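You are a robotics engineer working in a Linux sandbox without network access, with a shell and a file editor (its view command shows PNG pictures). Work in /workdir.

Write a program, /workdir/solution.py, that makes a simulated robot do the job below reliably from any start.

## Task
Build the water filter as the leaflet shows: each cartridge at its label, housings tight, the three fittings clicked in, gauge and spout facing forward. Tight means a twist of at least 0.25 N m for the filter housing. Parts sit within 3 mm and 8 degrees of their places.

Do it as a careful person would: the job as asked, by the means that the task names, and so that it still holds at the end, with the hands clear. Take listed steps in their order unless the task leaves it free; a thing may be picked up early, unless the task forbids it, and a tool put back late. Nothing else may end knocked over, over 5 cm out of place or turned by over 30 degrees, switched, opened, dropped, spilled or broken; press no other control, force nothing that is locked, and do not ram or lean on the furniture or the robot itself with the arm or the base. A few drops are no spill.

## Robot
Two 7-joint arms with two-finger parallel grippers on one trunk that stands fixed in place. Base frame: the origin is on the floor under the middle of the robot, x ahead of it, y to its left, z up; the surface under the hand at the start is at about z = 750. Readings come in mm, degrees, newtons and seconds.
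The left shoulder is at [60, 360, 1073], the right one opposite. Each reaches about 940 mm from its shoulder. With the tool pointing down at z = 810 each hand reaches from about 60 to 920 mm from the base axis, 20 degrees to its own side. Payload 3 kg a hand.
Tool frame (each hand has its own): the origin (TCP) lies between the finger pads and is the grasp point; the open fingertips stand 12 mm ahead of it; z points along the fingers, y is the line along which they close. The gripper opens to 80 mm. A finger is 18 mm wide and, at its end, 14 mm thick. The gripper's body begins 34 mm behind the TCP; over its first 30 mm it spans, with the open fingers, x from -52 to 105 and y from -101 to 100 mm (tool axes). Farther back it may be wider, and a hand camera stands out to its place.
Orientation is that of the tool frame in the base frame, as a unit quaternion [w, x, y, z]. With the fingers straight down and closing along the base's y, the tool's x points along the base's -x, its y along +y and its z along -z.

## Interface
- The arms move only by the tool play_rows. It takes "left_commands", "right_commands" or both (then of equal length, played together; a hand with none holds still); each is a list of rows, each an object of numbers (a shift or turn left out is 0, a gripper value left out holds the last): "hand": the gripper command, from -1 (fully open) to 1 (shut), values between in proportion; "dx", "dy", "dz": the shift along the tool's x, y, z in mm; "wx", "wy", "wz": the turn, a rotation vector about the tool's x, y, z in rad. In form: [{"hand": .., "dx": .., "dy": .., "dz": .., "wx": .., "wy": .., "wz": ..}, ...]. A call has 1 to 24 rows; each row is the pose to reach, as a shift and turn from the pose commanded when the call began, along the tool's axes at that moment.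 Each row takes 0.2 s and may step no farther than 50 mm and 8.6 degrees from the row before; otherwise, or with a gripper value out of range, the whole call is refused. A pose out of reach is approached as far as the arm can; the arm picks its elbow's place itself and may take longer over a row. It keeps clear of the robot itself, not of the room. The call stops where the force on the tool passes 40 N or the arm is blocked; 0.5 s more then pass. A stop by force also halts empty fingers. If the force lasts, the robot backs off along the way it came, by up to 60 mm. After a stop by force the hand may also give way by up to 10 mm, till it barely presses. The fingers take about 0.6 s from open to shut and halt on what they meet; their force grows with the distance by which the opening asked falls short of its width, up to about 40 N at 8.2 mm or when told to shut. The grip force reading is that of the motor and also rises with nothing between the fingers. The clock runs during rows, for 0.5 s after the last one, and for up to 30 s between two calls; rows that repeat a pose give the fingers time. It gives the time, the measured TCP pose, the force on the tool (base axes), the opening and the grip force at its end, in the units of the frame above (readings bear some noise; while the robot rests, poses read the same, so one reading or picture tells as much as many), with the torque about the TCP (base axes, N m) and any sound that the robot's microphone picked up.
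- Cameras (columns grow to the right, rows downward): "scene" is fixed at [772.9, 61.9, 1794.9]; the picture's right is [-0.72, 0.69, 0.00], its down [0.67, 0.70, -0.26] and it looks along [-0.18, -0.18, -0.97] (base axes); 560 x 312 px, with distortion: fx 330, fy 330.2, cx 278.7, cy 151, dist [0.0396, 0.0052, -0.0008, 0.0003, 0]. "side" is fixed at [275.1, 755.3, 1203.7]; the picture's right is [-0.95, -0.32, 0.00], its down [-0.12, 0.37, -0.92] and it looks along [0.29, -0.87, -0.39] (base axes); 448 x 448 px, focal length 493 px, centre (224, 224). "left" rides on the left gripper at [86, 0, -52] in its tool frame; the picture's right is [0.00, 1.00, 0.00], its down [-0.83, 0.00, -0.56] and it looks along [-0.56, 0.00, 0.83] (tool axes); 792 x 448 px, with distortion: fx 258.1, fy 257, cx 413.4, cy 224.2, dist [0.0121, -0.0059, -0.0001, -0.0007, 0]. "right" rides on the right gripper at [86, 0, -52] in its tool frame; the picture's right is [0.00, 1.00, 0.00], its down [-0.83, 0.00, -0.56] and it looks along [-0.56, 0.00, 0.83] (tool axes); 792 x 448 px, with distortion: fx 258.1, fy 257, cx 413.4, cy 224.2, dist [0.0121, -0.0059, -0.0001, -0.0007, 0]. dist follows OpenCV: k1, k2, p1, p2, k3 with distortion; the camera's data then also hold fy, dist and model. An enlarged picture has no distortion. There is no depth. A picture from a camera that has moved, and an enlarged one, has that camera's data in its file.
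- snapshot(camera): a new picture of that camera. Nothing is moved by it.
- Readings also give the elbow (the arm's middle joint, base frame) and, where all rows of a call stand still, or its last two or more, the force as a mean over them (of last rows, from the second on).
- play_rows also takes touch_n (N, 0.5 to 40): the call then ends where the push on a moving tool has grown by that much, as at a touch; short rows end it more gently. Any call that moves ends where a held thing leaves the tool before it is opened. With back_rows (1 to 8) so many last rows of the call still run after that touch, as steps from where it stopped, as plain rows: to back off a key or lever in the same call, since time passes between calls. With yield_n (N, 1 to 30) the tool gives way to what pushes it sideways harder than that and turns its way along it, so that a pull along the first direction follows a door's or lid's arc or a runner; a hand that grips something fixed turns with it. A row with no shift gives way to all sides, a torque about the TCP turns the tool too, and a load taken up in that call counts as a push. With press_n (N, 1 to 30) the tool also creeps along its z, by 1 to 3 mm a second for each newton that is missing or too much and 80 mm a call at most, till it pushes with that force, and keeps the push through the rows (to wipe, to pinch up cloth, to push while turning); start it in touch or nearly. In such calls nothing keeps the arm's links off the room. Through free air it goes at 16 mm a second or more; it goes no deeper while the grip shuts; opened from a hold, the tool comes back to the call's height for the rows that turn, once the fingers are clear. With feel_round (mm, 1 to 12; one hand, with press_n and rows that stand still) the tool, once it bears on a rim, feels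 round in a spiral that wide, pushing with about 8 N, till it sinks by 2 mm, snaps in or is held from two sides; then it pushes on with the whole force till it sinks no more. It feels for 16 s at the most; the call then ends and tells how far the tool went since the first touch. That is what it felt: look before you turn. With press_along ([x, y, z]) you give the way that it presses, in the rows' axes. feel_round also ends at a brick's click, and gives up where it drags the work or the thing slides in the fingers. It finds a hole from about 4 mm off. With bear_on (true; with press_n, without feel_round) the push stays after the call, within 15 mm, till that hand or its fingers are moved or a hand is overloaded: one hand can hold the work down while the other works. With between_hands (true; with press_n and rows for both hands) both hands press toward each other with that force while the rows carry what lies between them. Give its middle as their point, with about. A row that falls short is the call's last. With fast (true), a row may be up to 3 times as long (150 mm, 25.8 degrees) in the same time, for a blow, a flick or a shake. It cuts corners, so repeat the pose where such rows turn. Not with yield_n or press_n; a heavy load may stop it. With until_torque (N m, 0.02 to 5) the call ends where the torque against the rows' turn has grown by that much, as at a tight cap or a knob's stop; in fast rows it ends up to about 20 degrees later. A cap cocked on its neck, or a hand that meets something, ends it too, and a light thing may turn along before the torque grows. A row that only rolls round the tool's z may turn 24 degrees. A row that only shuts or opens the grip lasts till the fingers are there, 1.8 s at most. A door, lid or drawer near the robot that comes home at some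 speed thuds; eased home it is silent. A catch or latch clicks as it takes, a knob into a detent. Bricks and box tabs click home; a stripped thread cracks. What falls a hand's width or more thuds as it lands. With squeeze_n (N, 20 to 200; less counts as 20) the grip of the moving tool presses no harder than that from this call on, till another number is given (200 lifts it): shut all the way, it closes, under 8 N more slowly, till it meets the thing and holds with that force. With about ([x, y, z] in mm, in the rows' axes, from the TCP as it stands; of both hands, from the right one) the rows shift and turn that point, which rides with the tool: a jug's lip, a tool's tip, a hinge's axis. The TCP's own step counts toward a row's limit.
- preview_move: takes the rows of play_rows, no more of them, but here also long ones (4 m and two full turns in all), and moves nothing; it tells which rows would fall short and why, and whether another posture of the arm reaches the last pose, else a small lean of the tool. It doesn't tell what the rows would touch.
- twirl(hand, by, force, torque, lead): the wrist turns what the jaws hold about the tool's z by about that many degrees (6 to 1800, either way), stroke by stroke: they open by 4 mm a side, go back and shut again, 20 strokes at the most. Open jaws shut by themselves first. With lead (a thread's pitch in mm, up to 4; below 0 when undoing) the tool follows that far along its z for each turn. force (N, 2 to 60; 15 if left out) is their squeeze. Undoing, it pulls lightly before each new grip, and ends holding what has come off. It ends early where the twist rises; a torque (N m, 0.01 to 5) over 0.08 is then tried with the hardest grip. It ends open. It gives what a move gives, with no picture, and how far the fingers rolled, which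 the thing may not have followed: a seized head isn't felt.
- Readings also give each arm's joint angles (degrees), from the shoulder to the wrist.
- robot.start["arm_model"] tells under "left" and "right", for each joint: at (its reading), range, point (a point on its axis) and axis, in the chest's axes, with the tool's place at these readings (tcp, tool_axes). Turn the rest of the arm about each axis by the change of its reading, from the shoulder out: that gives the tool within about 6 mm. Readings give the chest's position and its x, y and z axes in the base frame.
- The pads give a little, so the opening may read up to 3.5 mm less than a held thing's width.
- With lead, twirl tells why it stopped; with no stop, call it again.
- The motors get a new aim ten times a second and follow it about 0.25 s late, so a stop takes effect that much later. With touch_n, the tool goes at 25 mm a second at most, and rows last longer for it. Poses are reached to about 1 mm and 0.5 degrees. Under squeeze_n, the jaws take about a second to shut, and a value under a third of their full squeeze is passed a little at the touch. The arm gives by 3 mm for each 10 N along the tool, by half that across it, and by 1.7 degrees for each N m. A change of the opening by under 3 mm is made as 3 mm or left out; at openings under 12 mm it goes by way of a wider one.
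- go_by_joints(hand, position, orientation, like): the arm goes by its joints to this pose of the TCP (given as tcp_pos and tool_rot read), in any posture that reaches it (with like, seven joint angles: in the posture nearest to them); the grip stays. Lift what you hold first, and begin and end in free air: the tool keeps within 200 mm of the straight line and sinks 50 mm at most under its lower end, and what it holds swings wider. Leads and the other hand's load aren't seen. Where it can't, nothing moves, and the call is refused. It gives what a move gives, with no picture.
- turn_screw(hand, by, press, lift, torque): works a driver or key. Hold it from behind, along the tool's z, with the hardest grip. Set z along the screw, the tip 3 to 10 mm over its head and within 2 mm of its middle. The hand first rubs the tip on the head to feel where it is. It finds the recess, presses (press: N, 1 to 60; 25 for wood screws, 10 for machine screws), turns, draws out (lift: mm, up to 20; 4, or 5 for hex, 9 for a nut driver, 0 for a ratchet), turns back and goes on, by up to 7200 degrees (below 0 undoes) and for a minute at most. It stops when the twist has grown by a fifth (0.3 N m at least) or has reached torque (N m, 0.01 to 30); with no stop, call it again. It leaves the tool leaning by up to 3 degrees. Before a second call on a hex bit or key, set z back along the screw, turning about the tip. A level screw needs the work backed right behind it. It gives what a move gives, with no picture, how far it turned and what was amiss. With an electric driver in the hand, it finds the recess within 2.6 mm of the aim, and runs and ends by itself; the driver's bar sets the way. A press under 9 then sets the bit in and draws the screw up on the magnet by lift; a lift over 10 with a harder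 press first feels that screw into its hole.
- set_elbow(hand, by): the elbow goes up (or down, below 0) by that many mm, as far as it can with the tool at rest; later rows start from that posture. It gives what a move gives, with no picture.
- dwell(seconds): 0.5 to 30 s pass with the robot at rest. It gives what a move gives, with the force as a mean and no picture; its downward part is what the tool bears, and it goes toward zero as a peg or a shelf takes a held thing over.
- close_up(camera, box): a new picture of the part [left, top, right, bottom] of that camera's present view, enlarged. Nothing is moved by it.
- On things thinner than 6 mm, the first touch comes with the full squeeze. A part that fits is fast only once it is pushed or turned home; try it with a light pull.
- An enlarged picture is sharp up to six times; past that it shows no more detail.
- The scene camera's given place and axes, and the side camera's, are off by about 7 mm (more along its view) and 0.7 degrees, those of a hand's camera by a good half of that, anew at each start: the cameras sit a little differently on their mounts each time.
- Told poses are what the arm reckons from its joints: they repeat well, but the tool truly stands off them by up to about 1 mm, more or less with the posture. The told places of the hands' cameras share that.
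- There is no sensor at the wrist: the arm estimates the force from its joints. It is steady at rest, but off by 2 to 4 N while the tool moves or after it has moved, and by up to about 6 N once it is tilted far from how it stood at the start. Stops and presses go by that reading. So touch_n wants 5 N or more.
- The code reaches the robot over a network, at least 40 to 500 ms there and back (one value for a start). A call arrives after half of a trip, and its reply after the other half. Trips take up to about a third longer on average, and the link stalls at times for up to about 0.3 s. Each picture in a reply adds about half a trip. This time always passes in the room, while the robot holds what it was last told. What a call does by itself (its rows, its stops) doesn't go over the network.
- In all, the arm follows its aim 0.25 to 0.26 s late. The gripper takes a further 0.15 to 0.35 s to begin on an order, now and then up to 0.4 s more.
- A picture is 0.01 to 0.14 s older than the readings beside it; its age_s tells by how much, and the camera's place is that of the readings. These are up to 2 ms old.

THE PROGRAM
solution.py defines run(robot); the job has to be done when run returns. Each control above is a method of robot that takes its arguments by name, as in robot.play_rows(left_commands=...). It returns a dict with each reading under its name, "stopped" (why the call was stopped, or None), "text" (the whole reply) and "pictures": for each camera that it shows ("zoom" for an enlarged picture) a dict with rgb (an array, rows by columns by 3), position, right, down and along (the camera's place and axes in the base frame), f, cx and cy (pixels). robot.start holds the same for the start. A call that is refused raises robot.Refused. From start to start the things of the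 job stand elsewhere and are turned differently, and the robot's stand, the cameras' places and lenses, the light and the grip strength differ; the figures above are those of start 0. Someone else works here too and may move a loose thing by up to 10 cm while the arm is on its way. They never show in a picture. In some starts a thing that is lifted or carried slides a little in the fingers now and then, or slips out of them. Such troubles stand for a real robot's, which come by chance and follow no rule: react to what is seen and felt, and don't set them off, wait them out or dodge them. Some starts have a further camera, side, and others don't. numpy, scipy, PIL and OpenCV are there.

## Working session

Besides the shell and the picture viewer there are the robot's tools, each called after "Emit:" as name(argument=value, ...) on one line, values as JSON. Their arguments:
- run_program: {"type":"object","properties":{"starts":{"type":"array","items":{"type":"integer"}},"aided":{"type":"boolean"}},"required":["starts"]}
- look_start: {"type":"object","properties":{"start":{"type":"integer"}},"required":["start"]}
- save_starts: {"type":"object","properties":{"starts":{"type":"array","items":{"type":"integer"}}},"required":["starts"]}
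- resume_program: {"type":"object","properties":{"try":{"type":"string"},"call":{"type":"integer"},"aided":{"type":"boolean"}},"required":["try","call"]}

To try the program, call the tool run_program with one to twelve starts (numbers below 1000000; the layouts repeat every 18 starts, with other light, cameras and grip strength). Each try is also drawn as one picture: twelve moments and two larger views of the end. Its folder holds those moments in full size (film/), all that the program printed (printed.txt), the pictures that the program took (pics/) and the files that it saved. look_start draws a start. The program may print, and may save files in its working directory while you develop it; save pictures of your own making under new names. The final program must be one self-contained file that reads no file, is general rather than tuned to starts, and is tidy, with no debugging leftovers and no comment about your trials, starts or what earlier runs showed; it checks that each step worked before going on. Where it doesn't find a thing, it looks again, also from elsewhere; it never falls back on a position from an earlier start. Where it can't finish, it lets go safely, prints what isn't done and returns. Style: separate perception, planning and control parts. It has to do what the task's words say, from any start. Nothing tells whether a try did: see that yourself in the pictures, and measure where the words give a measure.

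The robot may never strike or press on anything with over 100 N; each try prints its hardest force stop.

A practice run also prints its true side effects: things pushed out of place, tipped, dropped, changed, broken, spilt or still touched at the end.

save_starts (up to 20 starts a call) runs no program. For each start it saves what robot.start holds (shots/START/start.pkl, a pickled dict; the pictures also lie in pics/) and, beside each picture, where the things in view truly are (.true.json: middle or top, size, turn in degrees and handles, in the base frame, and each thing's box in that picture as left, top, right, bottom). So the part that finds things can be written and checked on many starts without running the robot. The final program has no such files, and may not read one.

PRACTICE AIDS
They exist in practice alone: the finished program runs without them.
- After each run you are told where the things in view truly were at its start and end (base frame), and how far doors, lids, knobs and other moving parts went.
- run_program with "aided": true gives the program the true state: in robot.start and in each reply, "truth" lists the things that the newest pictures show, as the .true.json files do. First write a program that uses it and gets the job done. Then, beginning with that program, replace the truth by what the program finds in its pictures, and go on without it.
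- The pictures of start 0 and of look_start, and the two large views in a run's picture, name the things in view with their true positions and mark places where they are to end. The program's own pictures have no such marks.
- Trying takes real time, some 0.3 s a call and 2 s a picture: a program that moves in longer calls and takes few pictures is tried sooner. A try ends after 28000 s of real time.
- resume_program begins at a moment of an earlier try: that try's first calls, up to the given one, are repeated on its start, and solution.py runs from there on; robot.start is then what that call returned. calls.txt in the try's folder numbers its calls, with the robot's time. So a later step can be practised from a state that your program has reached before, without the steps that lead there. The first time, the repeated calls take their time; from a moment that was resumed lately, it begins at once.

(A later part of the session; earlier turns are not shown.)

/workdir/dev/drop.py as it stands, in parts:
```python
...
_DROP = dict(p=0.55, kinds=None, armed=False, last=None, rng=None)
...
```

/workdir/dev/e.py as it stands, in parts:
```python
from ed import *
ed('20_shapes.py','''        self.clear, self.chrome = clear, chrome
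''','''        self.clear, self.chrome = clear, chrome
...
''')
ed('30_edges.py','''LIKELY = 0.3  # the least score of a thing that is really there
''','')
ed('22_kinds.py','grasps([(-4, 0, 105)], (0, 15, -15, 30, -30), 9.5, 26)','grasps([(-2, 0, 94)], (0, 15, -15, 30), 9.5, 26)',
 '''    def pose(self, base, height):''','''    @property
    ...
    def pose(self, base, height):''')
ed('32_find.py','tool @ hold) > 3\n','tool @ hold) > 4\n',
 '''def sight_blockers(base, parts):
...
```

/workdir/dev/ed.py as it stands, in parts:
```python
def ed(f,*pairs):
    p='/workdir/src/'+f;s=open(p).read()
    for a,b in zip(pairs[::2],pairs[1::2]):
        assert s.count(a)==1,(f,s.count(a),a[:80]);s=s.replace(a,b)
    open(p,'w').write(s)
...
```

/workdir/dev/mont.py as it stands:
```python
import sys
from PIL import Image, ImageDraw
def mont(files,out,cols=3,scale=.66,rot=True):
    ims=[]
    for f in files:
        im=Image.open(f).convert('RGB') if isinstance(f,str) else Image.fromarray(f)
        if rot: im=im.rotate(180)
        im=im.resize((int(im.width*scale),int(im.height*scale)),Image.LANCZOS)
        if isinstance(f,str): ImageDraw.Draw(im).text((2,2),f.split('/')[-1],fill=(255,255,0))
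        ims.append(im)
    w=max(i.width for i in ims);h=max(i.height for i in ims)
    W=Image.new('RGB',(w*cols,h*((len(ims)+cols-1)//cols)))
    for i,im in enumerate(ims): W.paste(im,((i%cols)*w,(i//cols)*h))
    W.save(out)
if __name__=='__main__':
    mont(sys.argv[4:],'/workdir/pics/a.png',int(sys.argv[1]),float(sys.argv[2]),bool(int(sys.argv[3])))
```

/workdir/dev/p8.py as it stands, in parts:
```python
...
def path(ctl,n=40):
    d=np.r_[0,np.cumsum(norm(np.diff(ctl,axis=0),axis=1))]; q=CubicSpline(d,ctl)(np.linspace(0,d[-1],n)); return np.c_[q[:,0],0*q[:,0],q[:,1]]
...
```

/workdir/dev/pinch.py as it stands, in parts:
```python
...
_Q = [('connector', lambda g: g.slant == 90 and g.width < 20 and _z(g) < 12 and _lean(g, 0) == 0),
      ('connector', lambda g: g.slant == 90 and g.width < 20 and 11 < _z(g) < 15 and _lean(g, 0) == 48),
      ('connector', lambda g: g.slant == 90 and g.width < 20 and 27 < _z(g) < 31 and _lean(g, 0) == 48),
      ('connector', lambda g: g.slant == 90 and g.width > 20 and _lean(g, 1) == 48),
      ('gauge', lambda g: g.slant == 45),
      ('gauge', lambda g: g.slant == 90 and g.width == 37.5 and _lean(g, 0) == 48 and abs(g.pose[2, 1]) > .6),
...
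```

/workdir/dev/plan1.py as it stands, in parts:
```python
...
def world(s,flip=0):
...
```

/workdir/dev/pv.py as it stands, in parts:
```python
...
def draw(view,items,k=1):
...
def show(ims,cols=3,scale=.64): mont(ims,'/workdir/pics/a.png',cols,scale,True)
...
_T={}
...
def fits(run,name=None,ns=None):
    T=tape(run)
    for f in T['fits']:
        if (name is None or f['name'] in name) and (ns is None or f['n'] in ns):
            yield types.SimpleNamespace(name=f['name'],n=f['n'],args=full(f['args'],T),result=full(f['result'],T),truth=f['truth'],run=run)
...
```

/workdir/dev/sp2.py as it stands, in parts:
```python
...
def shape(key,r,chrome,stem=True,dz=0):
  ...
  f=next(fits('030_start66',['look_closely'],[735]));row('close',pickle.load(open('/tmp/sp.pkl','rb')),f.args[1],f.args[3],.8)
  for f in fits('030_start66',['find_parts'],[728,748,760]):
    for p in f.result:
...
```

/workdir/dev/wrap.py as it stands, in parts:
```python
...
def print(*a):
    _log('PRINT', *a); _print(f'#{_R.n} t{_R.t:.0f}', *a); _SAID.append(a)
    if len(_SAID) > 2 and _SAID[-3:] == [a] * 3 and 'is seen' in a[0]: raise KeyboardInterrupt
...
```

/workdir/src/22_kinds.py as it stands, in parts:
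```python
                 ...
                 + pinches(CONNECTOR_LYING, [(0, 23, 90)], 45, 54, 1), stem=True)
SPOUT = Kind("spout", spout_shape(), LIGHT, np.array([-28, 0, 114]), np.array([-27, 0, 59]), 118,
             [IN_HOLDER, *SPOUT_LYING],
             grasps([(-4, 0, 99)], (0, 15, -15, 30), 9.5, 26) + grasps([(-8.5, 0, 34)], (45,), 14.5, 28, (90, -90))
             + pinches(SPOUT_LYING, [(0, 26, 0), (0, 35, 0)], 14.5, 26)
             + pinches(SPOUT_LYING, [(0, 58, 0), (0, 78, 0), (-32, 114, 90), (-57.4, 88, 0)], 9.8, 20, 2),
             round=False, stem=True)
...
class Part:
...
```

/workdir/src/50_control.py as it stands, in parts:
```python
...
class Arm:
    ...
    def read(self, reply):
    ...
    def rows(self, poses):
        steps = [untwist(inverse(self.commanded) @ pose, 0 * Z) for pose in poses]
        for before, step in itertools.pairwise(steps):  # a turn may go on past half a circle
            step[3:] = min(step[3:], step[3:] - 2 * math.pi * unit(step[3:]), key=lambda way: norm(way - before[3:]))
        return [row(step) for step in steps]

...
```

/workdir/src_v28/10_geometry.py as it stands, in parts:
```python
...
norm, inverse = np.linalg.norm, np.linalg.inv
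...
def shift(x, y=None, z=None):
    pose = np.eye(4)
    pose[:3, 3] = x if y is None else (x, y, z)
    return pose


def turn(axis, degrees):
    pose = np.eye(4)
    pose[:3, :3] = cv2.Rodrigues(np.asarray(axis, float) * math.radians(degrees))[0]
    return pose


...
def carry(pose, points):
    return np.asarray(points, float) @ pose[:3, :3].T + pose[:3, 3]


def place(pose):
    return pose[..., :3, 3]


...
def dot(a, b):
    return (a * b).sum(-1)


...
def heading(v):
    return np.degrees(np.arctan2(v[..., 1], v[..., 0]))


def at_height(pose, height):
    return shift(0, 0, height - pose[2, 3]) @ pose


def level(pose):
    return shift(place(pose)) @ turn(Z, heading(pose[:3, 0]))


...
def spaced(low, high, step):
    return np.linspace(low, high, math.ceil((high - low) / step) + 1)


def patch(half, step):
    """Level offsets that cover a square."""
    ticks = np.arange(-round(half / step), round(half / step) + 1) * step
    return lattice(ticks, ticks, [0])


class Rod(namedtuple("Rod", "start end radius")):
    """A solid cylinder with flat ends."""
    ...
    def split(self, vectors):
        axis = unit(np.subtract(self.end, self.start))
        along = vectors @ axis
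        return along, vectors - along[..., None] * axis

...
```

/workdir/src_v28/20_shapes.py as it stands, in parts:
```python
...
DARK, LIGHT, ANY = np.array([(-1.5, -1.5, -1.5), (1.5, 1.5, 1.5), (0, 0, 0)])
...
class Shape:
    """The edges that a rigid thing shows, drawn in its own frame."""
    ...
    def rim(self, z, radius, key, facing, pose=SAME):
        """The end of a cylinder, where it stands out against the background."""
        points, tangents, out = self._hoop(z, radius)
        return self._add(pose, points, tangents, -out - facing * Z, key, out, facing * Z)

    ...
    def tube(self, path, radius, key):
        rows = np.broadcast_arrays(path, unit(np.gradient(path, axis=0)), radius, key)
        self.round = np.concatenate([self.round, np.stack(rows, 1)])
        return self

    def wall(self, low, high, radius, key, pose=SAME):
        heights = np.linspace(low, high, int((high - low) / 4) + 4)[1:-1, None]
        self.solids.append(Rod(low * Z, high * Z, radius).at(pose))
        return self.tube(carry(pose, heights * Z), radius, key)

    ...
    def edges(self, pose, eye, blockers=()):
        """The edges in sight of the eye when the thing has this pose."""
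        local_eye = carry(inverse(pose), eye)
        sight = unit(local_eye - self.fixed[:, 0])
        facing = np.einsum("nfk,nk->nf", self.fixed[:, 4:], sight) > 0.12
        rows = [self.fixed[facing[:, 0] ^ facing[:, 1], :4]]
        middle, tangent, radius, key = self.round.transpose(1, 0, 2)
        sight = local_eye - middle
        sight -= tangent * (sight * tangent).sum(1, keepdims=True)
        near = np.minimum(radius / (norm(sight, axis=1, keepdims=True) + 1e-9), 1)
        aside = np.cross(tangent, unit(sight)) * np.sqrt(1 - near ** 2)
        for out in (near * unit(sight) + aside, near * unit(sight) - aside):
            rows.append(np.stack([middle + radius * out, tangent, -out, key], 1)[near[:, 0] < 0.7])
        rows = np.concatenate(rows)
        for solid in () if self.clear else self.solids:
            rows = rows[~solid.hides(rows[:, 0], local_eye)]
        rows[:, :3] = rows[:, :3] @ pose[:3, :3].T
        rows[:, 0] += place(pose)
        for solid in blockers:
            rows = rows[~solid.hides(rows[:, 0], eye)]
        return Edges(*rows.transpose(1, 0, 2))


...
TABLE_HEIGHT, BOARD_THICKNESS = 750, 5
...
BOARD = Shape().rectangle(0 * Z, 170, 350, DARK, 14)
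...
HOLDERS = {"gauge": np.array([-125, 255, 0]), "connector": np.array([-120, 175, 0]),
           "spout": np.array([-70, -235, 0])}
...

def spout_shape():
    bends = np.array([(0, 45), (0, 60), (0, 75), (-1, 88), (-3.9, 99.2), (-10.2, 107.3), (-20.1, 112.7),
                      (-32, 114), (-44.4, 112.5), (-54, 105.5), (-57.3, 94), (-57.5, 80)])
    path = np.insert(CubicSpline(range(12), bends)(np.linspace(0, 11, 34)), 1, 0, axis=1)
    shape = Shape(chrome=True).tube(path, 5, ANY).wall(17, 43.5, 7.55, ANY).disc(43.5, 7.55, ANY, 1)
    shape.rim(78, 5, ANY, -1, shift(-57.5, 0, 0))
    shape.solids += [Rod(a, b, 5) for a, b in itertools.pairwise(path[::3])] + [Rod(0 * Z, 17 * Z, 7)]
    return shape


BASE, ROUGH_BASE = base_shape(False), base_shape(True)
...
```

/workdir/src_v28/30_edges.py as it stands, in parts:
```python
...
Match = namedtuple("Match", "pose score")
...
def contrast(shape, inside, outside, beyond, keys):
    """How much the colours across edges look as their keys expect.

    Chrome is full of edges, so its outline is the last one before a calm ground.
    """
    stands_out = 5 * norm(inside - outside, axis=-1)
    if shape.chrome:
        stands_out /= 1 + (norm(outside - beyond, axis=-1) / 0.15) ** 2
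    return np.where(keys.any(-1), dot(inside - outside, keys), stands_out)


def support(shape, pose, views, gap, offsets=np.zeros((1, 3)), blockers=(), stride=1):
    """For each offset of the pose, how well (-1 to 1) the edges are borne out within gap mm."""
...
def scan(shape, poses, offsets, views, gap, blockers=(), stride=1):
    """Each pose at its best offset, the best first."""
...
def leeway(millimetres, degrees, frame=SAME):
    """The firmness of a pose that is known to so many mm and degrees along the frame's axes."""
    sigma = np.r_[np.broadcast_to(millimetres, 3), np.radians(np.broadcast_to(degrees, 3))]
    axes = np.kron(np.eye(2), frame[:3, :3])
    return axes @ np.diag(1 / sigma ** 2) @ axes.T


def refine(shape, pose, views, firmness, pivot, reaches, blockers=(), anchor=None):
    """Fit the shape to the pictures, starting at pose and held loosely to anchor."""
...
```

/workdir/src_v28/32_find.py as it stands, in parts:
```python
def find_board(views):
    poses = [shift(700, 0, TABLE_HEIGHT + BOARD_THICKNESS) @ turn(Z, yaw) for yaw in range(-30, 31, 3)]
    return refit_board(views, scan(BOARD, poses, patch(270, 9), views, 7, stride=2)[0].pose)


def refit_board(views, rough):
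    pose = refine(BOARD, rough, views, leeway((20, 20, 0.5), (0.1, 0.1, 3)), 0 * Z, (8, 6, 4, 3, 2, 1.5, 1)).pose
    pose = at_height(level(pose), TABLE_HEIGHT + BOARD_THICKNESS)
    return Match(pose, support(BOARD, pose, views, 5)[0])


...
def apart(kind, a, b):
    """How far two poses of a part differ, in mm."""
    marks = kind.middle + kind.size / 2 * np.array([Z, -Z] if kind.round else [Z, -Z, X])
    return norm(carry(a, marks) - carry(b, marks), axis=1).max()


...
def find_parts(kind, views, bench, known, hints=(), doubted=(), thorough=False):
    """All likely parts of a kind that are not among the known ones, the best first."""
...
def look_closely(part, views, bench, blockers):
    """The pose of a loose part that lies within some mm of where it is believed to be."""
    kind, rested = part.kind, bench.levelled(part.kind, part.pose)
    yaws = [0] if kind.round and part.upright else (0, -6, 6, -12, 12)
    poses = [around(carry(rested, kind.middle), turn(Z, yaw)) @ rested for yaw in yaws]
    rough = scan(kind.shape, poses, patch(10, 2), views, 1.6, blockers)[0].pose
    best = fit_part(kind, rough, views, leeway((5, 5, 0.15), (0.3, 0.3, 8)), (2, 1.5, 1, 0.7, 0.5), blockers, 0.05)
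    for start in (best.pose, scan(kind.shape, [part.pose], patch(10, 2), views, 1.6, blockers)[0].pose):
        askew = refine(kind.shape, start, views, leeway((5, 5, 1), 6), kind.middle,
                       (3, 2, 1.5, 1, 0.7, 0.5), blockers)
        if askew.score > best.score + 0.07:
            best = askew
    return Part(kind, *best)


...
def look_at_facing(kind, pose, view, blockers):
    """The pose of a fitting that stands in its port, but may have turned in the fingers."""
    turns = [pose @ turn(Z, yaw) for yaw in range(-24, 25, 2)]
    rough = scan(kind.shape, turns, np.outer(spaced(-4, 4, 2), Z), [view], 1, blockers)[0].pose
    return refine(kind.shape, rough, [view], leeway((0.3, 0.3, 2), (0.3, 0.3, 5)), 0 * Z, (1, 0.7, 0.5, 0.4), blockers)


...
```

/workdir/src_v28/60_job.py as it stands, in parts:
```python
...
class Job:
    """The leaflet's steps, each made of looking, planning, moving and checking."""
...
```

```bash
cd /workdir/dev; cat > a.py <<'E'
from pv import *
import pv
def refit2(views, rough):
    poses = [rough @ turn(Z, yaw) for yaw in spaced(-4, 4, 1)]
    rough = scan(BOARD, poses, patch(21, 3), views, 3, stride=1)[0].pose
    pose = refine(BOARD, rough, views, leeway((20, 20, 0.5), (0.1, 0.1, 3)), 0 * Z, (4, 3, 2, 1.5, 1)).pose
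    pose = at_height(level(pose), TABLE_HEIGHT + BOARD_THICKNESS)
    return Match(pose, support(BOARD, pose, views, 5)[0])
LAY=dict(enumerate([(590,-35),(590,-85),(690,-35),(590,65),(740,15),(690,-35),(740,65),(590,15),(690,65),(640,15),(690,-35),(590,15),(690,65),(590,65),(590,15),(590,-35),(590,115),(590,65)]))
rng=np.random.default_rng(0)
for r in sorted(glob.glob('/workdir/runs/028*'))+sorted(glob.glob('/workdir/runs/024*')):
    r=os.path.basename(r);s=int(r.split('start')[1]);T=shift(*LAY[s%18],755)
    try: f=next(fits(r,['find_parts']))
    except Exception as e: print(r,e);continue
    views=f.args[1];out=[]
    for fn in (refit_board,refit2):
        E=[];t0=time.time()
        for k in range(6):
            st=T@shift(*rng.uniform(-13,13,2),0)@turn(Z,rng.uniform(-2.5,2.5))
            p=fn(views,st).pose
            E.append(max(norm(carry(p,h)-carry(T,h)) for h in HOLDERS.values()))
        out.append((np.round(E,1),round((time.time()-t0)/6,2)))
    print(r,*out);pv._T.clear()
E
python a.py
```

```text
028_start66 (array([ 1.3,  1.3,  1.3,  1.3, 11.6,  1.3]), 0.05) (array([1.3, 1.3, 1.3, 1.3, 1.3, 1.3]), 0.27)
028_start67 (array([0.8, 0.8, 0.8, 6.3, 0.8, 0.8]), 0.06) (array([0.8, 0.8, 0.8, 0.8, 0.8, 0.8]), 0.28)
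028_start68 (array([ 0.3,  0.3, 12.7,  0.3,  0.3, 12.7]), 0.06) (array([0.3, 0.3, 0.3, 0.3, 0.3, 0.3]), 0.29)
028_start69 (array([ 0.9,  0.9, 11. ,  0.9,  0.9,  0.9]), 0.06) (array([0.9, 0.9, 0.9, 0.9, 0.9, 0.9]), 0.3)
028_start70 (array([ 1.5, 11.7,  1.5,  1.5, 12.3,  1.5]), 0.05) (array([1.5, 1.5, 1.5, 1.5, 1.5, 1.5]), 0.27)
028_start71 (array([0.9, 0.9, 0.9, 0.9, 0.9, 0.9]), 0.05) (array([0.9, 0.9, 0.9, 0.9, 0.9, 0.9]), 0.27)
028_start82 (array([1.9, 1.9, 1.9, 1.9, 1.9, 1.9]), 0.06) (array([1.9, 1.9, 1.9, 1.9, 1.9, 1.9]), 0.29)
028_start83 (array([14.6,  1.4,  1.3,  1.4,  1.4,  1.4]), 0.06) (array([1.4, 1.4, 1.4, 1.4, 1.4, 1.4]), 0.27)
028_start84 (array([ 1.2,  1.2,  1.2, 13. ,  1.2,  1.2]), 0.06) (array([1.2, 1.2, 1.2, 1.2, 1.2, 1.2]), 0.28)
028_start85 (array([ 1.9,  1.9, 14.9,  1.9,  1.9,  1.9]), 0.05) (array([1.9, 1.9, 1.9, 1.9, 1.9, 1.9]), 0.29)
028_start87 (array([1.5, 1.5, 1.5, 1.5, 1.5, 1.5]), 0.05) (array([1.5, 1.5, 1.5, 1.5, 1.5, 1.5]), 0.29)
028_start89 (array([ 1. ,  0.9,  1.1, 13.8,  1.1,  1.1]), 0.06) (array([1.1, 1.1, 1.1, 1.1, 1.1, 1.1]), 0.3)
024_start54 (array([1.2, 1.2, 1.2, 1.2, 1.2, 1.2]), 0.05) (array([1.2, 1.2, 1.2, 1.2, 1.2, 1.2]), 0.28)
024_start55 (array([0.9, 0.9, 0.9, 0.9, 0.9, 0.9]), 0.05) (array([0.9, 0.9, 0.9, 0.9, 0.9, 0.9]), 0.28)
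024_start56 (array([ 0.7, 13.1,  0.7,  0.7,  0.7,  0.7]), 0.06) (array([0.7, 0.7, 0.7, 0.7, 0.7, 0.7]), 0.27)
024_start57 (array([12.6,  2.6,  2.6, 12.5,  2.6,  2.6]), 0.05) (array([2.6, 2.6, 2.6, 2.6, 2.6, 2.6]), 0.25)
024_start58 (array([11.9,  0.5,  0.5,  0.5,  0.5,  0.5]), 0.05) (array([0.5, 0.5, 0.5, 0.5, 0.5, 0.5]), 0.3)
024_start59 (array([1.1, 1.1, 1.1, 1.1, 1.1, 1.1]), 0.06) (array([1.1, 1.1, 1.1, 1.1, 1.1, 1.1]), 0.31)
024_start60 (array([ 2. ,  2. ,  2. ,  2. , 14.6,  2. ]), 0.05) (array([2., 2., 2., 2., 2., 2.]), 0.28)
024_start61 (array([0.9, 9.7, 0.9, 0.9, 0.9, 0.9]), 0.05) (array([0.9, 0.9, 0.9, 0.9, 0.9, 0.9]), 0.29)
024_start62 (array([ 1. ,  1. , 11.7,  1. ,  1. ,  1. ]), 0.06) (array([1., 1., 1., 1., 1., 1.]), 0.27)
024_start63 (array([ 1.9,  1.9,  9.1, 13.2,  1.9,  1.9]), 0.05) (array([1.9, 1.9, 1.9, 1.9, 1.9, 1.9]), 0.3)
024_start64 (array([0.9, 0.9, 0.9, 0.9, 0.9, 0.9]), 0.05) (array([0.9, 0.9, 0.9, 0.9, 0.9, 0.9]), 0.25)
024_start65 (array([13.5,  0.7,  1.1,  0.7,  1.1,  0.7]), 0.05) (array([1.1, 1.1, 1.1, 1.1, 1.1, 1.1]), 0.26)
```

```bash
cd /workdir/dev; cat > b.py <<'E'
from ed import *
ed('32_find.py','''    return refit_board(views, scan(BOARD, poses, patch(270, 9), views, 7, stride=2)[0].pose)''','''    return refit_board(views, scan(BOARD, poses, patch(270, 9), views, 7, stride=2)[0].pose)''',
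'''    pose = refine(BOARD, rough, views, leeway((20, 20, 0.5), (0.1, 0.1, 3)), 0 * Z, (8, 6, 4, 3, 2, 1.5, 1)).pose
''','''    rough = scan(BOARD, [rough @ turn(Z, yaw) for yaw in range(-4, 5)], patch(21, 3), views, 3)[0].pose
    pose = refine(BOARD, rough, views, leeway((20, 20, 0.5), (0.1, 0.1, 3)), 0 * Z, (4, 3, 2, 1.5, 1)).pose
''')
ed('20_shapes.py','''        rows = np.concatenate(rows)
''','''        rows = np.concatenate(rows)
        if self.chrome and abs(pose[2, 2]) < 0.7:  # lying, it mirrors the bright ceiling all along
            rows[:, 3] = 2 * LIGHT
''')
ed('30_edges.py','''    stands_out = 5 * norm(inside - outside, axis=-1)
    if shape.chrome:
        stands_out /= 1 + (norm(outside - beyond, axis=-1) / 0.15) ** 2
    return np.where(keys.any(-1), dot(inside - outside, keys), stands_out)
''','''    as_keyed, stands_out = dot(inside - outside, keys), 5 * norm(inside - outside, axis=-1)
    if shape.chrome:
        return np.maximum(as_keyed, stands_out / (1 + (norm(outside - beyond, axis=-1) / 0.15) ** 2))
    return np.where(keys.any(-1), as_keyed, stands_out)
''')
E
cat ed.py; python b.py; sed -i "s/^V=.*/V={'old':SPOUT.shape,'any5':shape(ANY,5,True),'any5n':shape(ANY,5,True,False),'any4.7':shape(ANY,4.7,True),'any4.4':shape(ANY,4.4,True),'any4.4n':shape(ANY,4.4,True,False)}/" sp2.py; python sp2.py
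```

```text
def ed(f,*pairs):
    p='/workdir/src/'+f;s=open(p).read()
    for a,b in zip(pairs[::2],pairs[1::2]):
        assert s.count(a)==1,(f,s.count(a),a[:80]);s=s.replace(a,b)
    open(p,'w').write(s)
def fn(f,name,new):
    """replace a def (function or method) by name"""
    import re
    p='/workdir/src/'+f;s=open(p).read()
    m=list(re.finditer(rf'^( *)def {name}\(',s,re.M));assert len(m)==1,(name,len(m));m=m[0]
    e=re.search(rf'\n+(?= {{0,{len(m[1])}}}[^ \n)])|\n*\Z',s[m.end():])
    open(p,'w').write(s[:m.start()]+new.strip('\n')+s[m.end()+e.start():] if new else s[:m.start()]+s[m.end()+e.end():])
old any5 any5n any4.7 any4.4 any4.4n
lying 030:728 0.70/2.1 0.59/2.1 0.71/0.9 0.60/2.9 0.62/1.8 0.77/1.1
lying 030:748 0.70/0.3 0.64/1.1 0.76/1.3 0.68/1.0 0.67/1.3 0.78/0.4
lying 030:760 0.78/1.7 0.55/3.4 0.74/1.2 0.63/2.7 0.66/2.0 0.77/2.5
lying 028:654 0.68/1.4 0.56/0.8 0.70/1.5 0.61/1.0 0.67/3.0 0.79/2.7
lying 028:666 0.69/1.1 0.71/2.3 0.76/2.0 0.72/2.3 0.71/2.3 0.78/1.9
lying 028:678 0.66/1.0 0.57/0.9 0.73/3.0 0.62/1.1 0.61/1.6 0.76/1.1
close 0.65/1.8 0.72/1.5 0.75/0.6 0.74/1.0 0.73/0.6 0.81/0.7
false 0.47/2.5 0.31/1.9 0.38/1.7 0.33/1.8 0.32/1.6 0.39/1.4
false 0.53/2.7 0.39/2.0 0.45/1.6 0.40/1.1 0.40/0.9 0.46/1.0
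false 0.42/0.6 0.36/1.0 0.38/0.9 0.37/1.4 0.30/0.6 0.32/0.9
false 0.41/0.7 0.24/0.8 0.36/0.5 0.23/0.6 0.18/1.1 0.35/1.5
false 0.57/1.9 0.48/0.7 0.53/1.1 0.46/1.0 0.47/1.0 0.53/2.4
false 0.57/2.4 0.47/2.0 0.53/2.7 0.45/1.6 0.45/1.2 0.52/2.1
false 0.44/1.2 0.36/2.0 0.40/1.5 0.36/1.8 0.35/1.9 0.41/2.3
stand 67 0.46/1.2 0.50/2.2 0.53/2.3 0.51/2.3 0.46/2.8 0.48/3.2
stand 68 0.43/1.4 0.50/1.4 0.53/1.3 0.49/1.6 0.46/1.7 0.50/1.7Traceback (most recent call last):
  File "/workdir/dev/sp2.py", line 25, in <module>
    f=next(f for f in fits(f'028_start{s}',['find_parts'],[34]) if f.args[0] is SPOUT);row(f'stand {s}',f.result[0].pose,nearest(f.args[1],f.result[0].middle),f.args[2].blockers(f.args[3]))
                                                                                                        ~~~~~~~~^^^
IndexError: list index out of range
```

```bash
cd /workdir/dev; cat > b.py <<'E'
from ed import *
fn('20_shapes.py','spout_shape','''
def spout_shape():
    bends = np.array([(0, 45), (0, 60), (0, 75), (-0.9, 87), (-4.2, 97.8), (-10.6, 106), (-20.1, 111.4),
                      (-32, 113.2), (-45, 112.3), (-54.8, 106), (-58, 95), (-58.2, 82)])
    path = np.insert(CubicSpline(range(12), bends)(np.linspace(0, 11, 34)), 1, 0, axis=1)
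    shape = Shape(chrome=True).tube(path, 4.8, ANY).wall(17, 43.5, 7.4, ANY).rim(43.5, 7.55, ANY, 1)
    shape.rim(80.3, 5, ANY, -1, shift(-58.2, 0, 0))
    shape.solids += [Rod(a, b, 5) for a, b in itertools.pairwise(path[::3])] + [Rod(0 * Z, 17 * Z, 7)]
    return shape
''')
ed('32_find.py','else (0, -6, 6, -12, 12)','else range(-12, 13, 3)')
ed('22_kinds.py','(-32, 114, 90), (-57.4, 88, 0)','(-32, 113.2, 90), (-58.1, 90, 0)')
E
python b.py; cat > a.py <<'E'
from pv import *
import pv
for r in sorted(glob.glob('/workdir/runs/028*'))+sorted(glob.glob('/workdir/runs/024*'))+['030_start66']:
    r=os.path.basename(r);out=[]
    for f in fits(r,['look_closely','look_at_facing','look_at_held']):
        k=f.args[0].kind if f.name=='look_closely' else f.args[0]
        if k is not SPOUT: continue
        a=list(f.args)
        if f.name=='look_closely': a[0]=Part(SPOUT,a[0].pose)
        m=globals()[f.name](*a)
        out.append(f"{f.name[5:9]}#{f.n} s{f.result.score:.2f}>{m.score:.2f} d{apart(SPOUT,m.pose,f.result.pose):.1f} y{heading(f.result.pose[:3,0]):.1f}>{heading(m.pose[:3,0]):.1f}")
    print(r,*out,sep=' | ');pv._T.clear()
E
python a.py
```

```text
028_start66 | clos#635 s0.64>0.68 d1.2 y-0.2>0.3
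028_start67 | clos#564 s0.64>0.69 d1.2 y-0.2>0.4 | at_h#570 s0.45>0.38 d0.0 y179.9>179.9 | at_f#574 s0.51>0.60 d2.5 y0.2>0.3
028_start68 | clos#549 s0.63>0.65 d1.3 y-0.0>0.2 | at_h#555 s0.48>0.58 d0.0 y-179.9>-179.9 | at_f#562 s0.51>0.77 d2.9 y-1.1>-0.9
028_start69 | clos#632 s0.66>0.70 d1.3 y-0.3>0.2 | at_h#638 s0.56>0.58 d0.0 y-179.8>-179.8 | at_f#645 s0.33>0.33 d1.9 y-0.2>-0.5
028_start70 | clos#591 s0.66>0.70 d1.4 y-0.0>0.4 | at_h#597 s0.41>0.48 d0.0 y179.8>179.8 | at_f#601 s0.70>0.73 d1.3 y-0.9>-0.6
028_start71 | clos#490 s0.67>0.69 d1.0 y-0.4>0.4 | at_h#496 s0.52>0.53 d0.0 y180.0>180.0
028_start82 | clos#570 s0.62>0.68 d1.3 y-0.3>0.5 | at_h#576 s0.38>0.39 d0.0 y179.8>179.8 | at_f#580 s0.40>0.60 d2.1 y-0.4>-0.2
028_start83 | clos#562 s0.61>0.65 d1.3 y-0.2>0.3 | at_h#568 s0.48>0.45 d0.0 y179.9>179.9 | at_f#575 s0.78>0.77 d1.8 y0.1>-0.0
028_start84
028_start85 | clos#511 s0.56>0.61 d1.1 y-1.9>-1.4 | at_h#517 s0.39>0.40 d0.0 y180.0>180.0 | at_f#521 s0.55>0.55 d2.0 y0.8>1.0
028_start87 | clos#629 s0.60>0.65 d1.2 y0.1>0.4 | at_h#635 s0.44>0.34 d6.4 y179.6>179.8 | at_f#639 s0.25>0.34 d2.9 y-2.2>-2.8 | at_h#652 s0.33>0.27 d0.0 y179.6>179.6 | at_f#656 s0.42>0.47 d1.7 y-1.8>-1.4 | at_h#669 s0.36>0.33 d0.0 y179.6>179.6 | at_f#673 s0.47>0.49 d2.0 y-1.3>-1.3 | at_h#686 s0.45>0.44 d0.0 y179.6>179.6 | clos#712 s0.56>0.53 d0.4 y0.7>0.9 | at_h#718 s0.60>0.65 d0.0 y0.1>0.1 | at_f#722 s0.43>0.50 d4.1 y-1.4>-7.9
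028_start89 | clos#539 s0.58>0.65 d1.4 y0.0>0.8 | at_h#545 s0.46>0.58 d0.0 y180.0>180.0 | at_f#552 s0.59>0.58 d1.1 y2.8>2.9 | at_f#554 s0.64>0.65 d1.9 y0.1>0.1
024_start54 | clos#1099 s0.65>0.65 d0.8 y-0.6>0.1 | at_h#1105 s0.59>0.62 d0.0 y-179.9>-179.9 | at_f#1110 s0.75>0.68 d2.3 y-0.4>-0.4
024_start55
024_start56
024_start57
024_start58
024_start59
024_start60
024_start61
024_start62
024_start63
024_start64 | clos#902 s0.66>0.67 d1.1 y-0.2>0.4 | clos#929 s0.65>0.65 d1.5 y-1.2>-1.1 | at_h#935 s0.35>0.48 d0.0 y-180.0>-180.0 | at_f#939 s0.71>0.71 d2.5 y-0.1>-0.1
024_start65
030_start66 | clos#708 s0.66>0.70 d1.2 y-0.2>0.2 | clos#735 s0.13>0.78 d10.9 y-47.9>-50.6
```

```bash
cd /workdir/dev; cat > a.py <<'E'
from pv import *
ims=[]
for f in fits('028_start87',['look_at_facing'],[722,639]):
    m=look_at_facing(*f.args)
    print(f.n,place(f.args[1]),place(f.result.pose),heading(f.result.pose[:3,0]),place(m.pose),heading(m.pose[:3,0]))
    kind,pose,view,bl=f.args
    print([(yaw,round(support(kind.shape,pose@turn(Z,yaw),[view],1,np.outer(spaced(-4,4,1),Z),bl).max(),2)) for yaw in range(-12,13,2)])
    ims+=[draw(view,[]),draw(view,[(SPOUT.shape,m.pose)]),draw(view,[(SPOUT.shape,f.result.pose)])]
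show(ims,3,.8)
E
python a.py; grep -n -i "spout" ../runs/028_start87/printed.txt | tail; ls ../runs/028_start87
```

```text
639 [ 624.41 -173.24  780.62] [ 624.28 -173.88  782.74] -2.207304730117539 [ 624.46 -173.91  780.16] -2.7656800830501402
[(-12, np.float64(0.03)), (-10, np.float64(0.02)), (-8, np.float64(-0.0)), (-6, np.float64(-0.06)), (-4, np.float64(0.05)), (-2, np.float64(0.24)), (0, np.float64(0.14)), (2, np.float64(-0.07)), (4, np.float64(0.0)), (6, np.float64(0.11)), (8, np.float64(0.01)), (10, np.float64(-0.01)), (12, np.float64(-0.0))]
722 [ 623.5  -173.42  782.48] [ 623.44 -173.46  783.19] -1.374796325674232 [ 623.51 -173.49  781.69] -7.925715762972005
[(-12, np.float64(0.5)), (-10, np.float64(0.53)), (-8, np.float64(0.54)), (-6, np.float64(0.53)), (-4, np.float64(0.53)), (-2, np.float64(0.53)), (0, np.float64(0.51)), (2, np.float64(0.47)), (4, np.float64(0.52)), (6, np.float64(0.54)), (8, np.float64(0.53)), (10, np.float64(0.52)), (12, np.float64(0.53))]
2:#684 t1376 Setback: the spout does not go into its place.
calls.txt
film
film.png
log.txt
pics
printed.txt
solution.py
tape.pkl
```

View /workdir/pics/a.png

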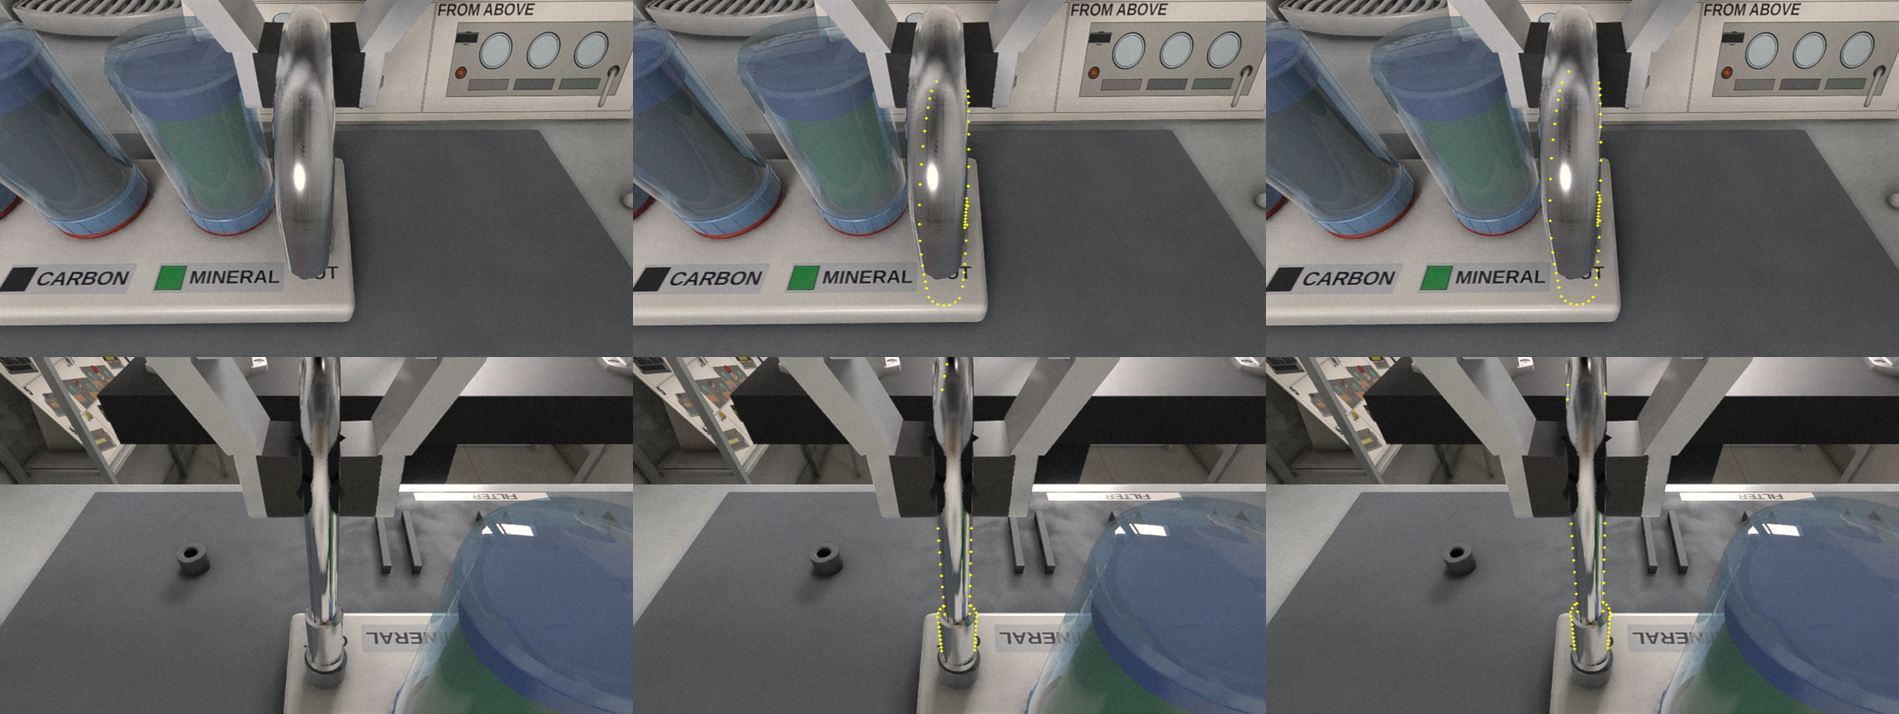

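```bash
cd /workdir/dev; cat > b.py <<'E'
from ed import *
fn('32_find.py','look_at_facing','''
def look_at_facing(kind, pose, view, blockers):
    """The pose of a fitting that stands in its port, but may have turned in the fingers."""
    fits = []
    for yaws in ([0], range(-24, 25, 2)):
        turns = [pose @ turn(Z, yaw) for yaw in yaws]
        rough = scan(kind.shape, turns, np.outer(spaced(-4, 4, 2), Z), [view], 1, blockers)[0].pose
        fits.append(refine(kind.shape, rough, [view], leeway((0.3, 0.3, 2), (0.3, 0.3, 5)), 0 * Z,
                           (1, 0.7, 0.5, 0.4), blockers))
    return max(fits, key=lambda fit: fit.score + 0.1 * (fit is fits[0]))
''')
E
python b.py; cat > a.py <<'E'
from pv import *
import pv
for r in sorted(glob.glob('/workdir/runs/028*'))+sorted(glob.glob('/workdir/runs/024*')):
    r=os.path.basename(r);out=[]
    for f in fits(r,['look_at_facing']):
        k,pose,view,bl=f.args
        m=look_at_facing(*f.args)
        wrong=[round(heading(look_at_facing(k,pose@turn(Z,d),view,bl).pose[:3,0]),1) for d in (-15,-8,-5,5,8,15)]
        print(r,f"#{f.n} s{f.result.score:.2f}>{m.score:.2f} y{heading(f.result.pose[:3,0]):.1f}>{heading(m.pose[:3,0]):.1f}",wrong)
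    pv._T.clear()
for run,ns in (('030_start66',None),('028_start66',None)):
  for f in fits(run,['find_parts']):
    if f.args[0] is SPOUT and len(f.args)>6 and f.args[6]:
        a=list(f.args);a[4]=();a[5]=();t0=time.time()
        print(run,f.n,[(p.middle,round(p.score,2),round(p.pose[2,2],2),round(heading(p.pose[:3,2]))) for p in find_parts(*a)],round(time.time()-t0))
E
python a.py
```

```text
028_start67 #574 s0.51>0.60 y0.2>0.3 [np.float64(0.3), np.float64(0.3), np.float64(0.3), np.float64(0.3), np.float64(0.3), np.float64(0.3)]
028_start68 #562 s0.51>0.79 y-1.1>-0.6 [np.float64(-0.8), np.float64(-0.9), np.float64(-0.8), np.float64(-0.8), np.float64(-0.9), np.float64(-0.8)]
028_start69 #645 s0.33>0.33 y-0.2>-0.5 [np.float64(0.6), np.float64(-0.5), np.float64(0.6), np.float64(0.6), np.float64(-0.5), np.float64(0.6)]
028_start70 #601 s0.70>0.69 y-0.9>-0.5 [np.float64(-0.7), np.float64(-0.6), np.float64(-0.7), np.float64(-0.7), np.float64(-0.6), np.float64(-0.7)]
028_start82 #580 s0.40>0.60 y-0.4>-0.2 [np.float64(-0.1), np.float64(-0.2), np.float64(-0.1), np.float64(-0.1), np.float64(-0.2), np.float64(-0.1)]
028_start83 #575 s0.78>0.77 y0.1>-0.0 [np.float64(-0.0), np.float64(-0.0), np.float64(-0.0), np.float64(-0.0), np.float64(-0.0), np.float64(-0.0)]
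028_start85 #521 s0.55>0.55 y0.8>1.0 [np.float64(0.9), np.float64(1.0), np.float64(0.9), np.float64(0.9), np.float64(1.0), np.float64(0.9)]
028_start87 #639 s0.25>0.34 y-2.2>-2.8 [np.float64(-2.0), np.float64(-2.8), np.float64(-6.0), np.float64(-2.0), np.float64(-2.8), np.float64(-2.0)]
028_start87 #656 s0.42>0.47 y-1.8>-1.4 [np.float64(0.3), np.float64(-1.4), np.float64(0.3), np.float64(0.3), np.float64(-1.7), np.float64(0.3)]
028_start87 #673 s0.47>0.49 y-1.3>-1.3 [np.float64(-2.0), np.float64(-1.3), np.float64(-2.0), np.float64(-2.0), np.float64(-1.3), np.float64(-2.0)]
028_start87 #722 s0.43>0.53 y-1.4>-1.0 [np.float64(-10.7), np.float64(-7.9), np.float64(-3.3), np.float64(4.8), np.float64(9.3), np.float64(-1.5)]
028_start89 #552 s0.59>0.58 y2.8>2.9 [np.float64(3.6), np.float64(2.9), np.float64(3.6), np.float64(3.6), np.float64(2.9), np.float64(3.6)]
028_start89 #554 s0.64>0.65 y0.1>0.1 [np.float64(0.1), np.float64(0.1), np.float64(0.1), np.float64(0.1), np.float64(0.1), np.float64(0.1)]
024_start54 #1110 s0.75>0.68 y-0.4>-0.4 [np.float64(-0.4), np.float64(-0.4), np.float64(-0.4), np.float64(-0.4), np.float64(-0.4), np.float64(-0.4)]
024_start64 #939 s0.71>0.71 y-0.1>-0.1 [np.float64(-0.1), np.float64(-0.1), np.float64(-0.1), np.float64(-0.1), np.float64(-0.1), np.float64(-0.1)]
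030_start66 728 [(array([ 594.97, -178.87,  761.47]), np.float64(0.8), np.float64(-0.02), -138), (array([862.45, -49.85, 779.34]), np.float64(0.43), np.float64(-0.17), 84), (array([724.38, -38.39, 782.27]), np.float64(0.33), np.float64(-0.09), -70)] 55
030_start66 748 [(array([ 595.02, -179.53,  764.21]), np.float64(0.73), np.float64(-0.07), -140), (array([715.34, 169.23, 776.9 ]), np.float64(0.42), np.float64(0.03), 95), (array([699.07, -25.9 , 773.72]), np.float64(0.42), np.float64(0.33), -105)] 53
030_start66 760 [(array([ 595.  , -178.75,  765.19]), np.float64(0.71), np.float64(-0.04), -139), (array([739.3 , 194.42, 773.55]), np.float64(0.47), np.float64(-0.04), 178), (array([708.79, -35.65, 773.51]), np.float64(0.43), np.float64(0.16), -102), (array([ 854.78, -259.38,  790.73]), np.float64(0.42), np.float64(-0.06), -84)] 52
028_start66 654 [(array([ 593.99, -147.55,  766.56]), np.float64(0.7), np.float64(-0.04), 141), (array([695.89, -24.77, 777.92]), np.float64(0.44), np.float64(0.35), -105), (array([711.79, 170.9 , 782.84]), np.float64(0.43), np.float64(0.19), 101)] 50
028_start66 666 [(array([ 593.73, -147.56,  761.47]), np.float64(0.78), np.float64(-0.02), 140), (array([738.06, 193.76, 773.78]), np.float64(0.48), np.float64(-0.05), 178), (array([702.5 , -32.74, 773.61]), np.float64(0.4), np.float64(-0.03), -101)] 54
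028_start66 678 [(array([ 595.01, -147.72,  761.47]), np.float64(0.79), np.float64(-0.02), 139), (array([736.42, 202.41, 782.34]), np.float64(0.42), np.float64(-0.19), 178), (array([725.8 , 194.48, 779.92]), np.float64(0.39), np.float64(0.13), -176), (array([496.55, -10.55, 764.33]), np.float64(0.37), np.float64(-0.03), 84), (array([710.79, -33.25, 780.84]), np.float64(0.33), np.float64(0.18), -99)] 51
```

```bash
cd /workdir/dev; cat pinch.py
```

```text
# ---- DEV: try each pinch once ----
def _lean(g, base): return round((g.risk - base) * 20)
def _z(g): return place(g.pose)[2]
_Q = [('connector', lambda g: g.slant == 90 and g.width < 20 and _z(g) < 12 and _lean(g, 0) == 0),
      ('connector', lambda g: g.slant == 90 and g.width < 20 and 11 < _z(g) < 15 and _lean(g, 0) == 48),
      ('connector', lambda g: g.slant == 90 and g.width < 20 and 27 < _z(g) < 31 and _lean(g, 0) == 48),
      ('connector', lambda g: g.slant == 90 and g.width > 20 and _lean(g, 1) == 48),
      ('gauge', lambda g: g.slant == 45),
      ('gauge', lambda g: g.slant == 90 and g.width == 37.5 and _lean(g, 0) == 48 and abs(g.pose[2, 1]) > .6),
      ('gauge', lambda g: g.slant == 90 and g.width == 62 and _lean(g, 3) == 25),
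      ('spout', lambda g: g.slant == 45),
      ('spout', lambda g: g.slant == 90 and g.width == 9.8 and abs(_z(g) - 78) < 5 and g.pose[0, 3] > -9 and _lean(g, 2) == 48),
      ('spout', lambda g: g.slant == 90 and g.width == 9.8 and _z(g) > 110 and _lean(g, 2) == 25),
      ('spout', lambda g: g.slant == 90 and g.width == 9.8 and g.pose[0, 3] < -50 and _lean(g, 2) == 0),
      ('spout', lambda g: g.slant == 90 and g.width == 14.5 and _z(g) < 30 and _lean(g, 0) == 25),
      ('spout', lambda g: g.slant == 90 and g.width == 9.8 and abs(_z(g) - 58) < 5 and _lean(g, 2) == 48, 'up')]
_choose0 = Job.choose_move
def _choose(job, goals):
    world, P = job.world, job.planner
    while _Q:
        name, test, *up = _Q.pop(0)
        part = next((p for p in world.loose if p.kind.name == name), None)
        if part is None or (part.upright != (test(part.kind.grasps[[g.slant for g in part.kind.grasps].index(45)]))): print('skip', name); continue
        kind, others = part.kind, world.parts(but=part); relief = Relief(world.bench.solids(others))
        pc, picks = P.rate(kind, part.pose, relief); pc[:, ~np.array([test(g) for g in kind.grasps])] = np.inf
        best = Move(np.inf, *[None] * 6)
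        stops = [(c, p) for c, p in P.stops(part, world.bench, others, relief) if (p[2, 2] > .5) == bool(up)]
        for cost, pose in stops:
            c, tools = P.rate(kind, pose, relief); c = c + pc + cost; i = np.unravel_index(c.argmin(), c.shape)
            if c[i] < best.cost: best = Move(c[i], part, list(SIDES)[i[0]], kind.grasps[i[1]], picks[i], tools[i], None)
        print('FORCED', name, len(_Q), best.cost)
        if np.isfinite(best.cost): return best
    return _choose0(job, goals)
Job.choose_move = _choose
```

```bash
cd /workdir/dev; python - <<'E'
p=open('pinch.py').read();d=open('drop.py').read()
x=p+d+'''
_Q[:] = [q for q in _Q if q[0] == 'spout']
_steps0 = leaflet_steps
def leaflet_steps(labels):
    s = _steps0(labels); return [s[5], s[4], *s[:4]]
_choose1 = Job.choose_move
def _choose2(job, goals):
    if job.world.bench.board[1, 3] > 90: _DROP['p'] = 0
    else: _Q.clear(); _DROP['p'] = 1.0
    return _choose1(job, goals)
Job.choose_move = _choose2
'''
open('t_sp.py','w').write(x)
E
python build.py extra=t_sp.py setbacks=5 "stop=sum(g.state==DONE for g in job.world.goals)>=3"; cat sl.sh lg.sh
```

```text
#!/bin/bash
# sl.sh RUN lines [width]
sed -n $2p $(ls -d /workdir/runs/$1*)/log.txt | sed 's/^ *//; s/{.touch_n.: 8}/touch/; s/stopped in row//; s/(left hand): the force//; s/(right hand): the force//; s/{.camera.*//; s/{.press_n.*]}//' | grep -v '^park\|^sight_base\|^locate(\|in_reach\|preview\|= True\|^aim(\|^pick_up(\|^sight_target\|^choose_move\|^= Move\|^look_closely' | cut -c1-${3:-210}
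#!/bin/bash
# lg.sh RUN CALL before after [width]
f=$(ls -d /workdir/runs/$1*)/log.txt; n=$(grep -n "#$2 " $f | head -1 | cut -d: -f1)
sed -n "$((n-$3)),$((n+$4))p" $f | sed 's/^ *//; s/ T\[[^]]*\]//; s/{.touch_n.: 8}/touch/; s/stopped in row//; s/(left hand): the force//; s/(right hand): the force//; s/{.camera.*//' | grep -v '^park\|^sight_base\|^locate(' | cut -c1-${5:-200}
```

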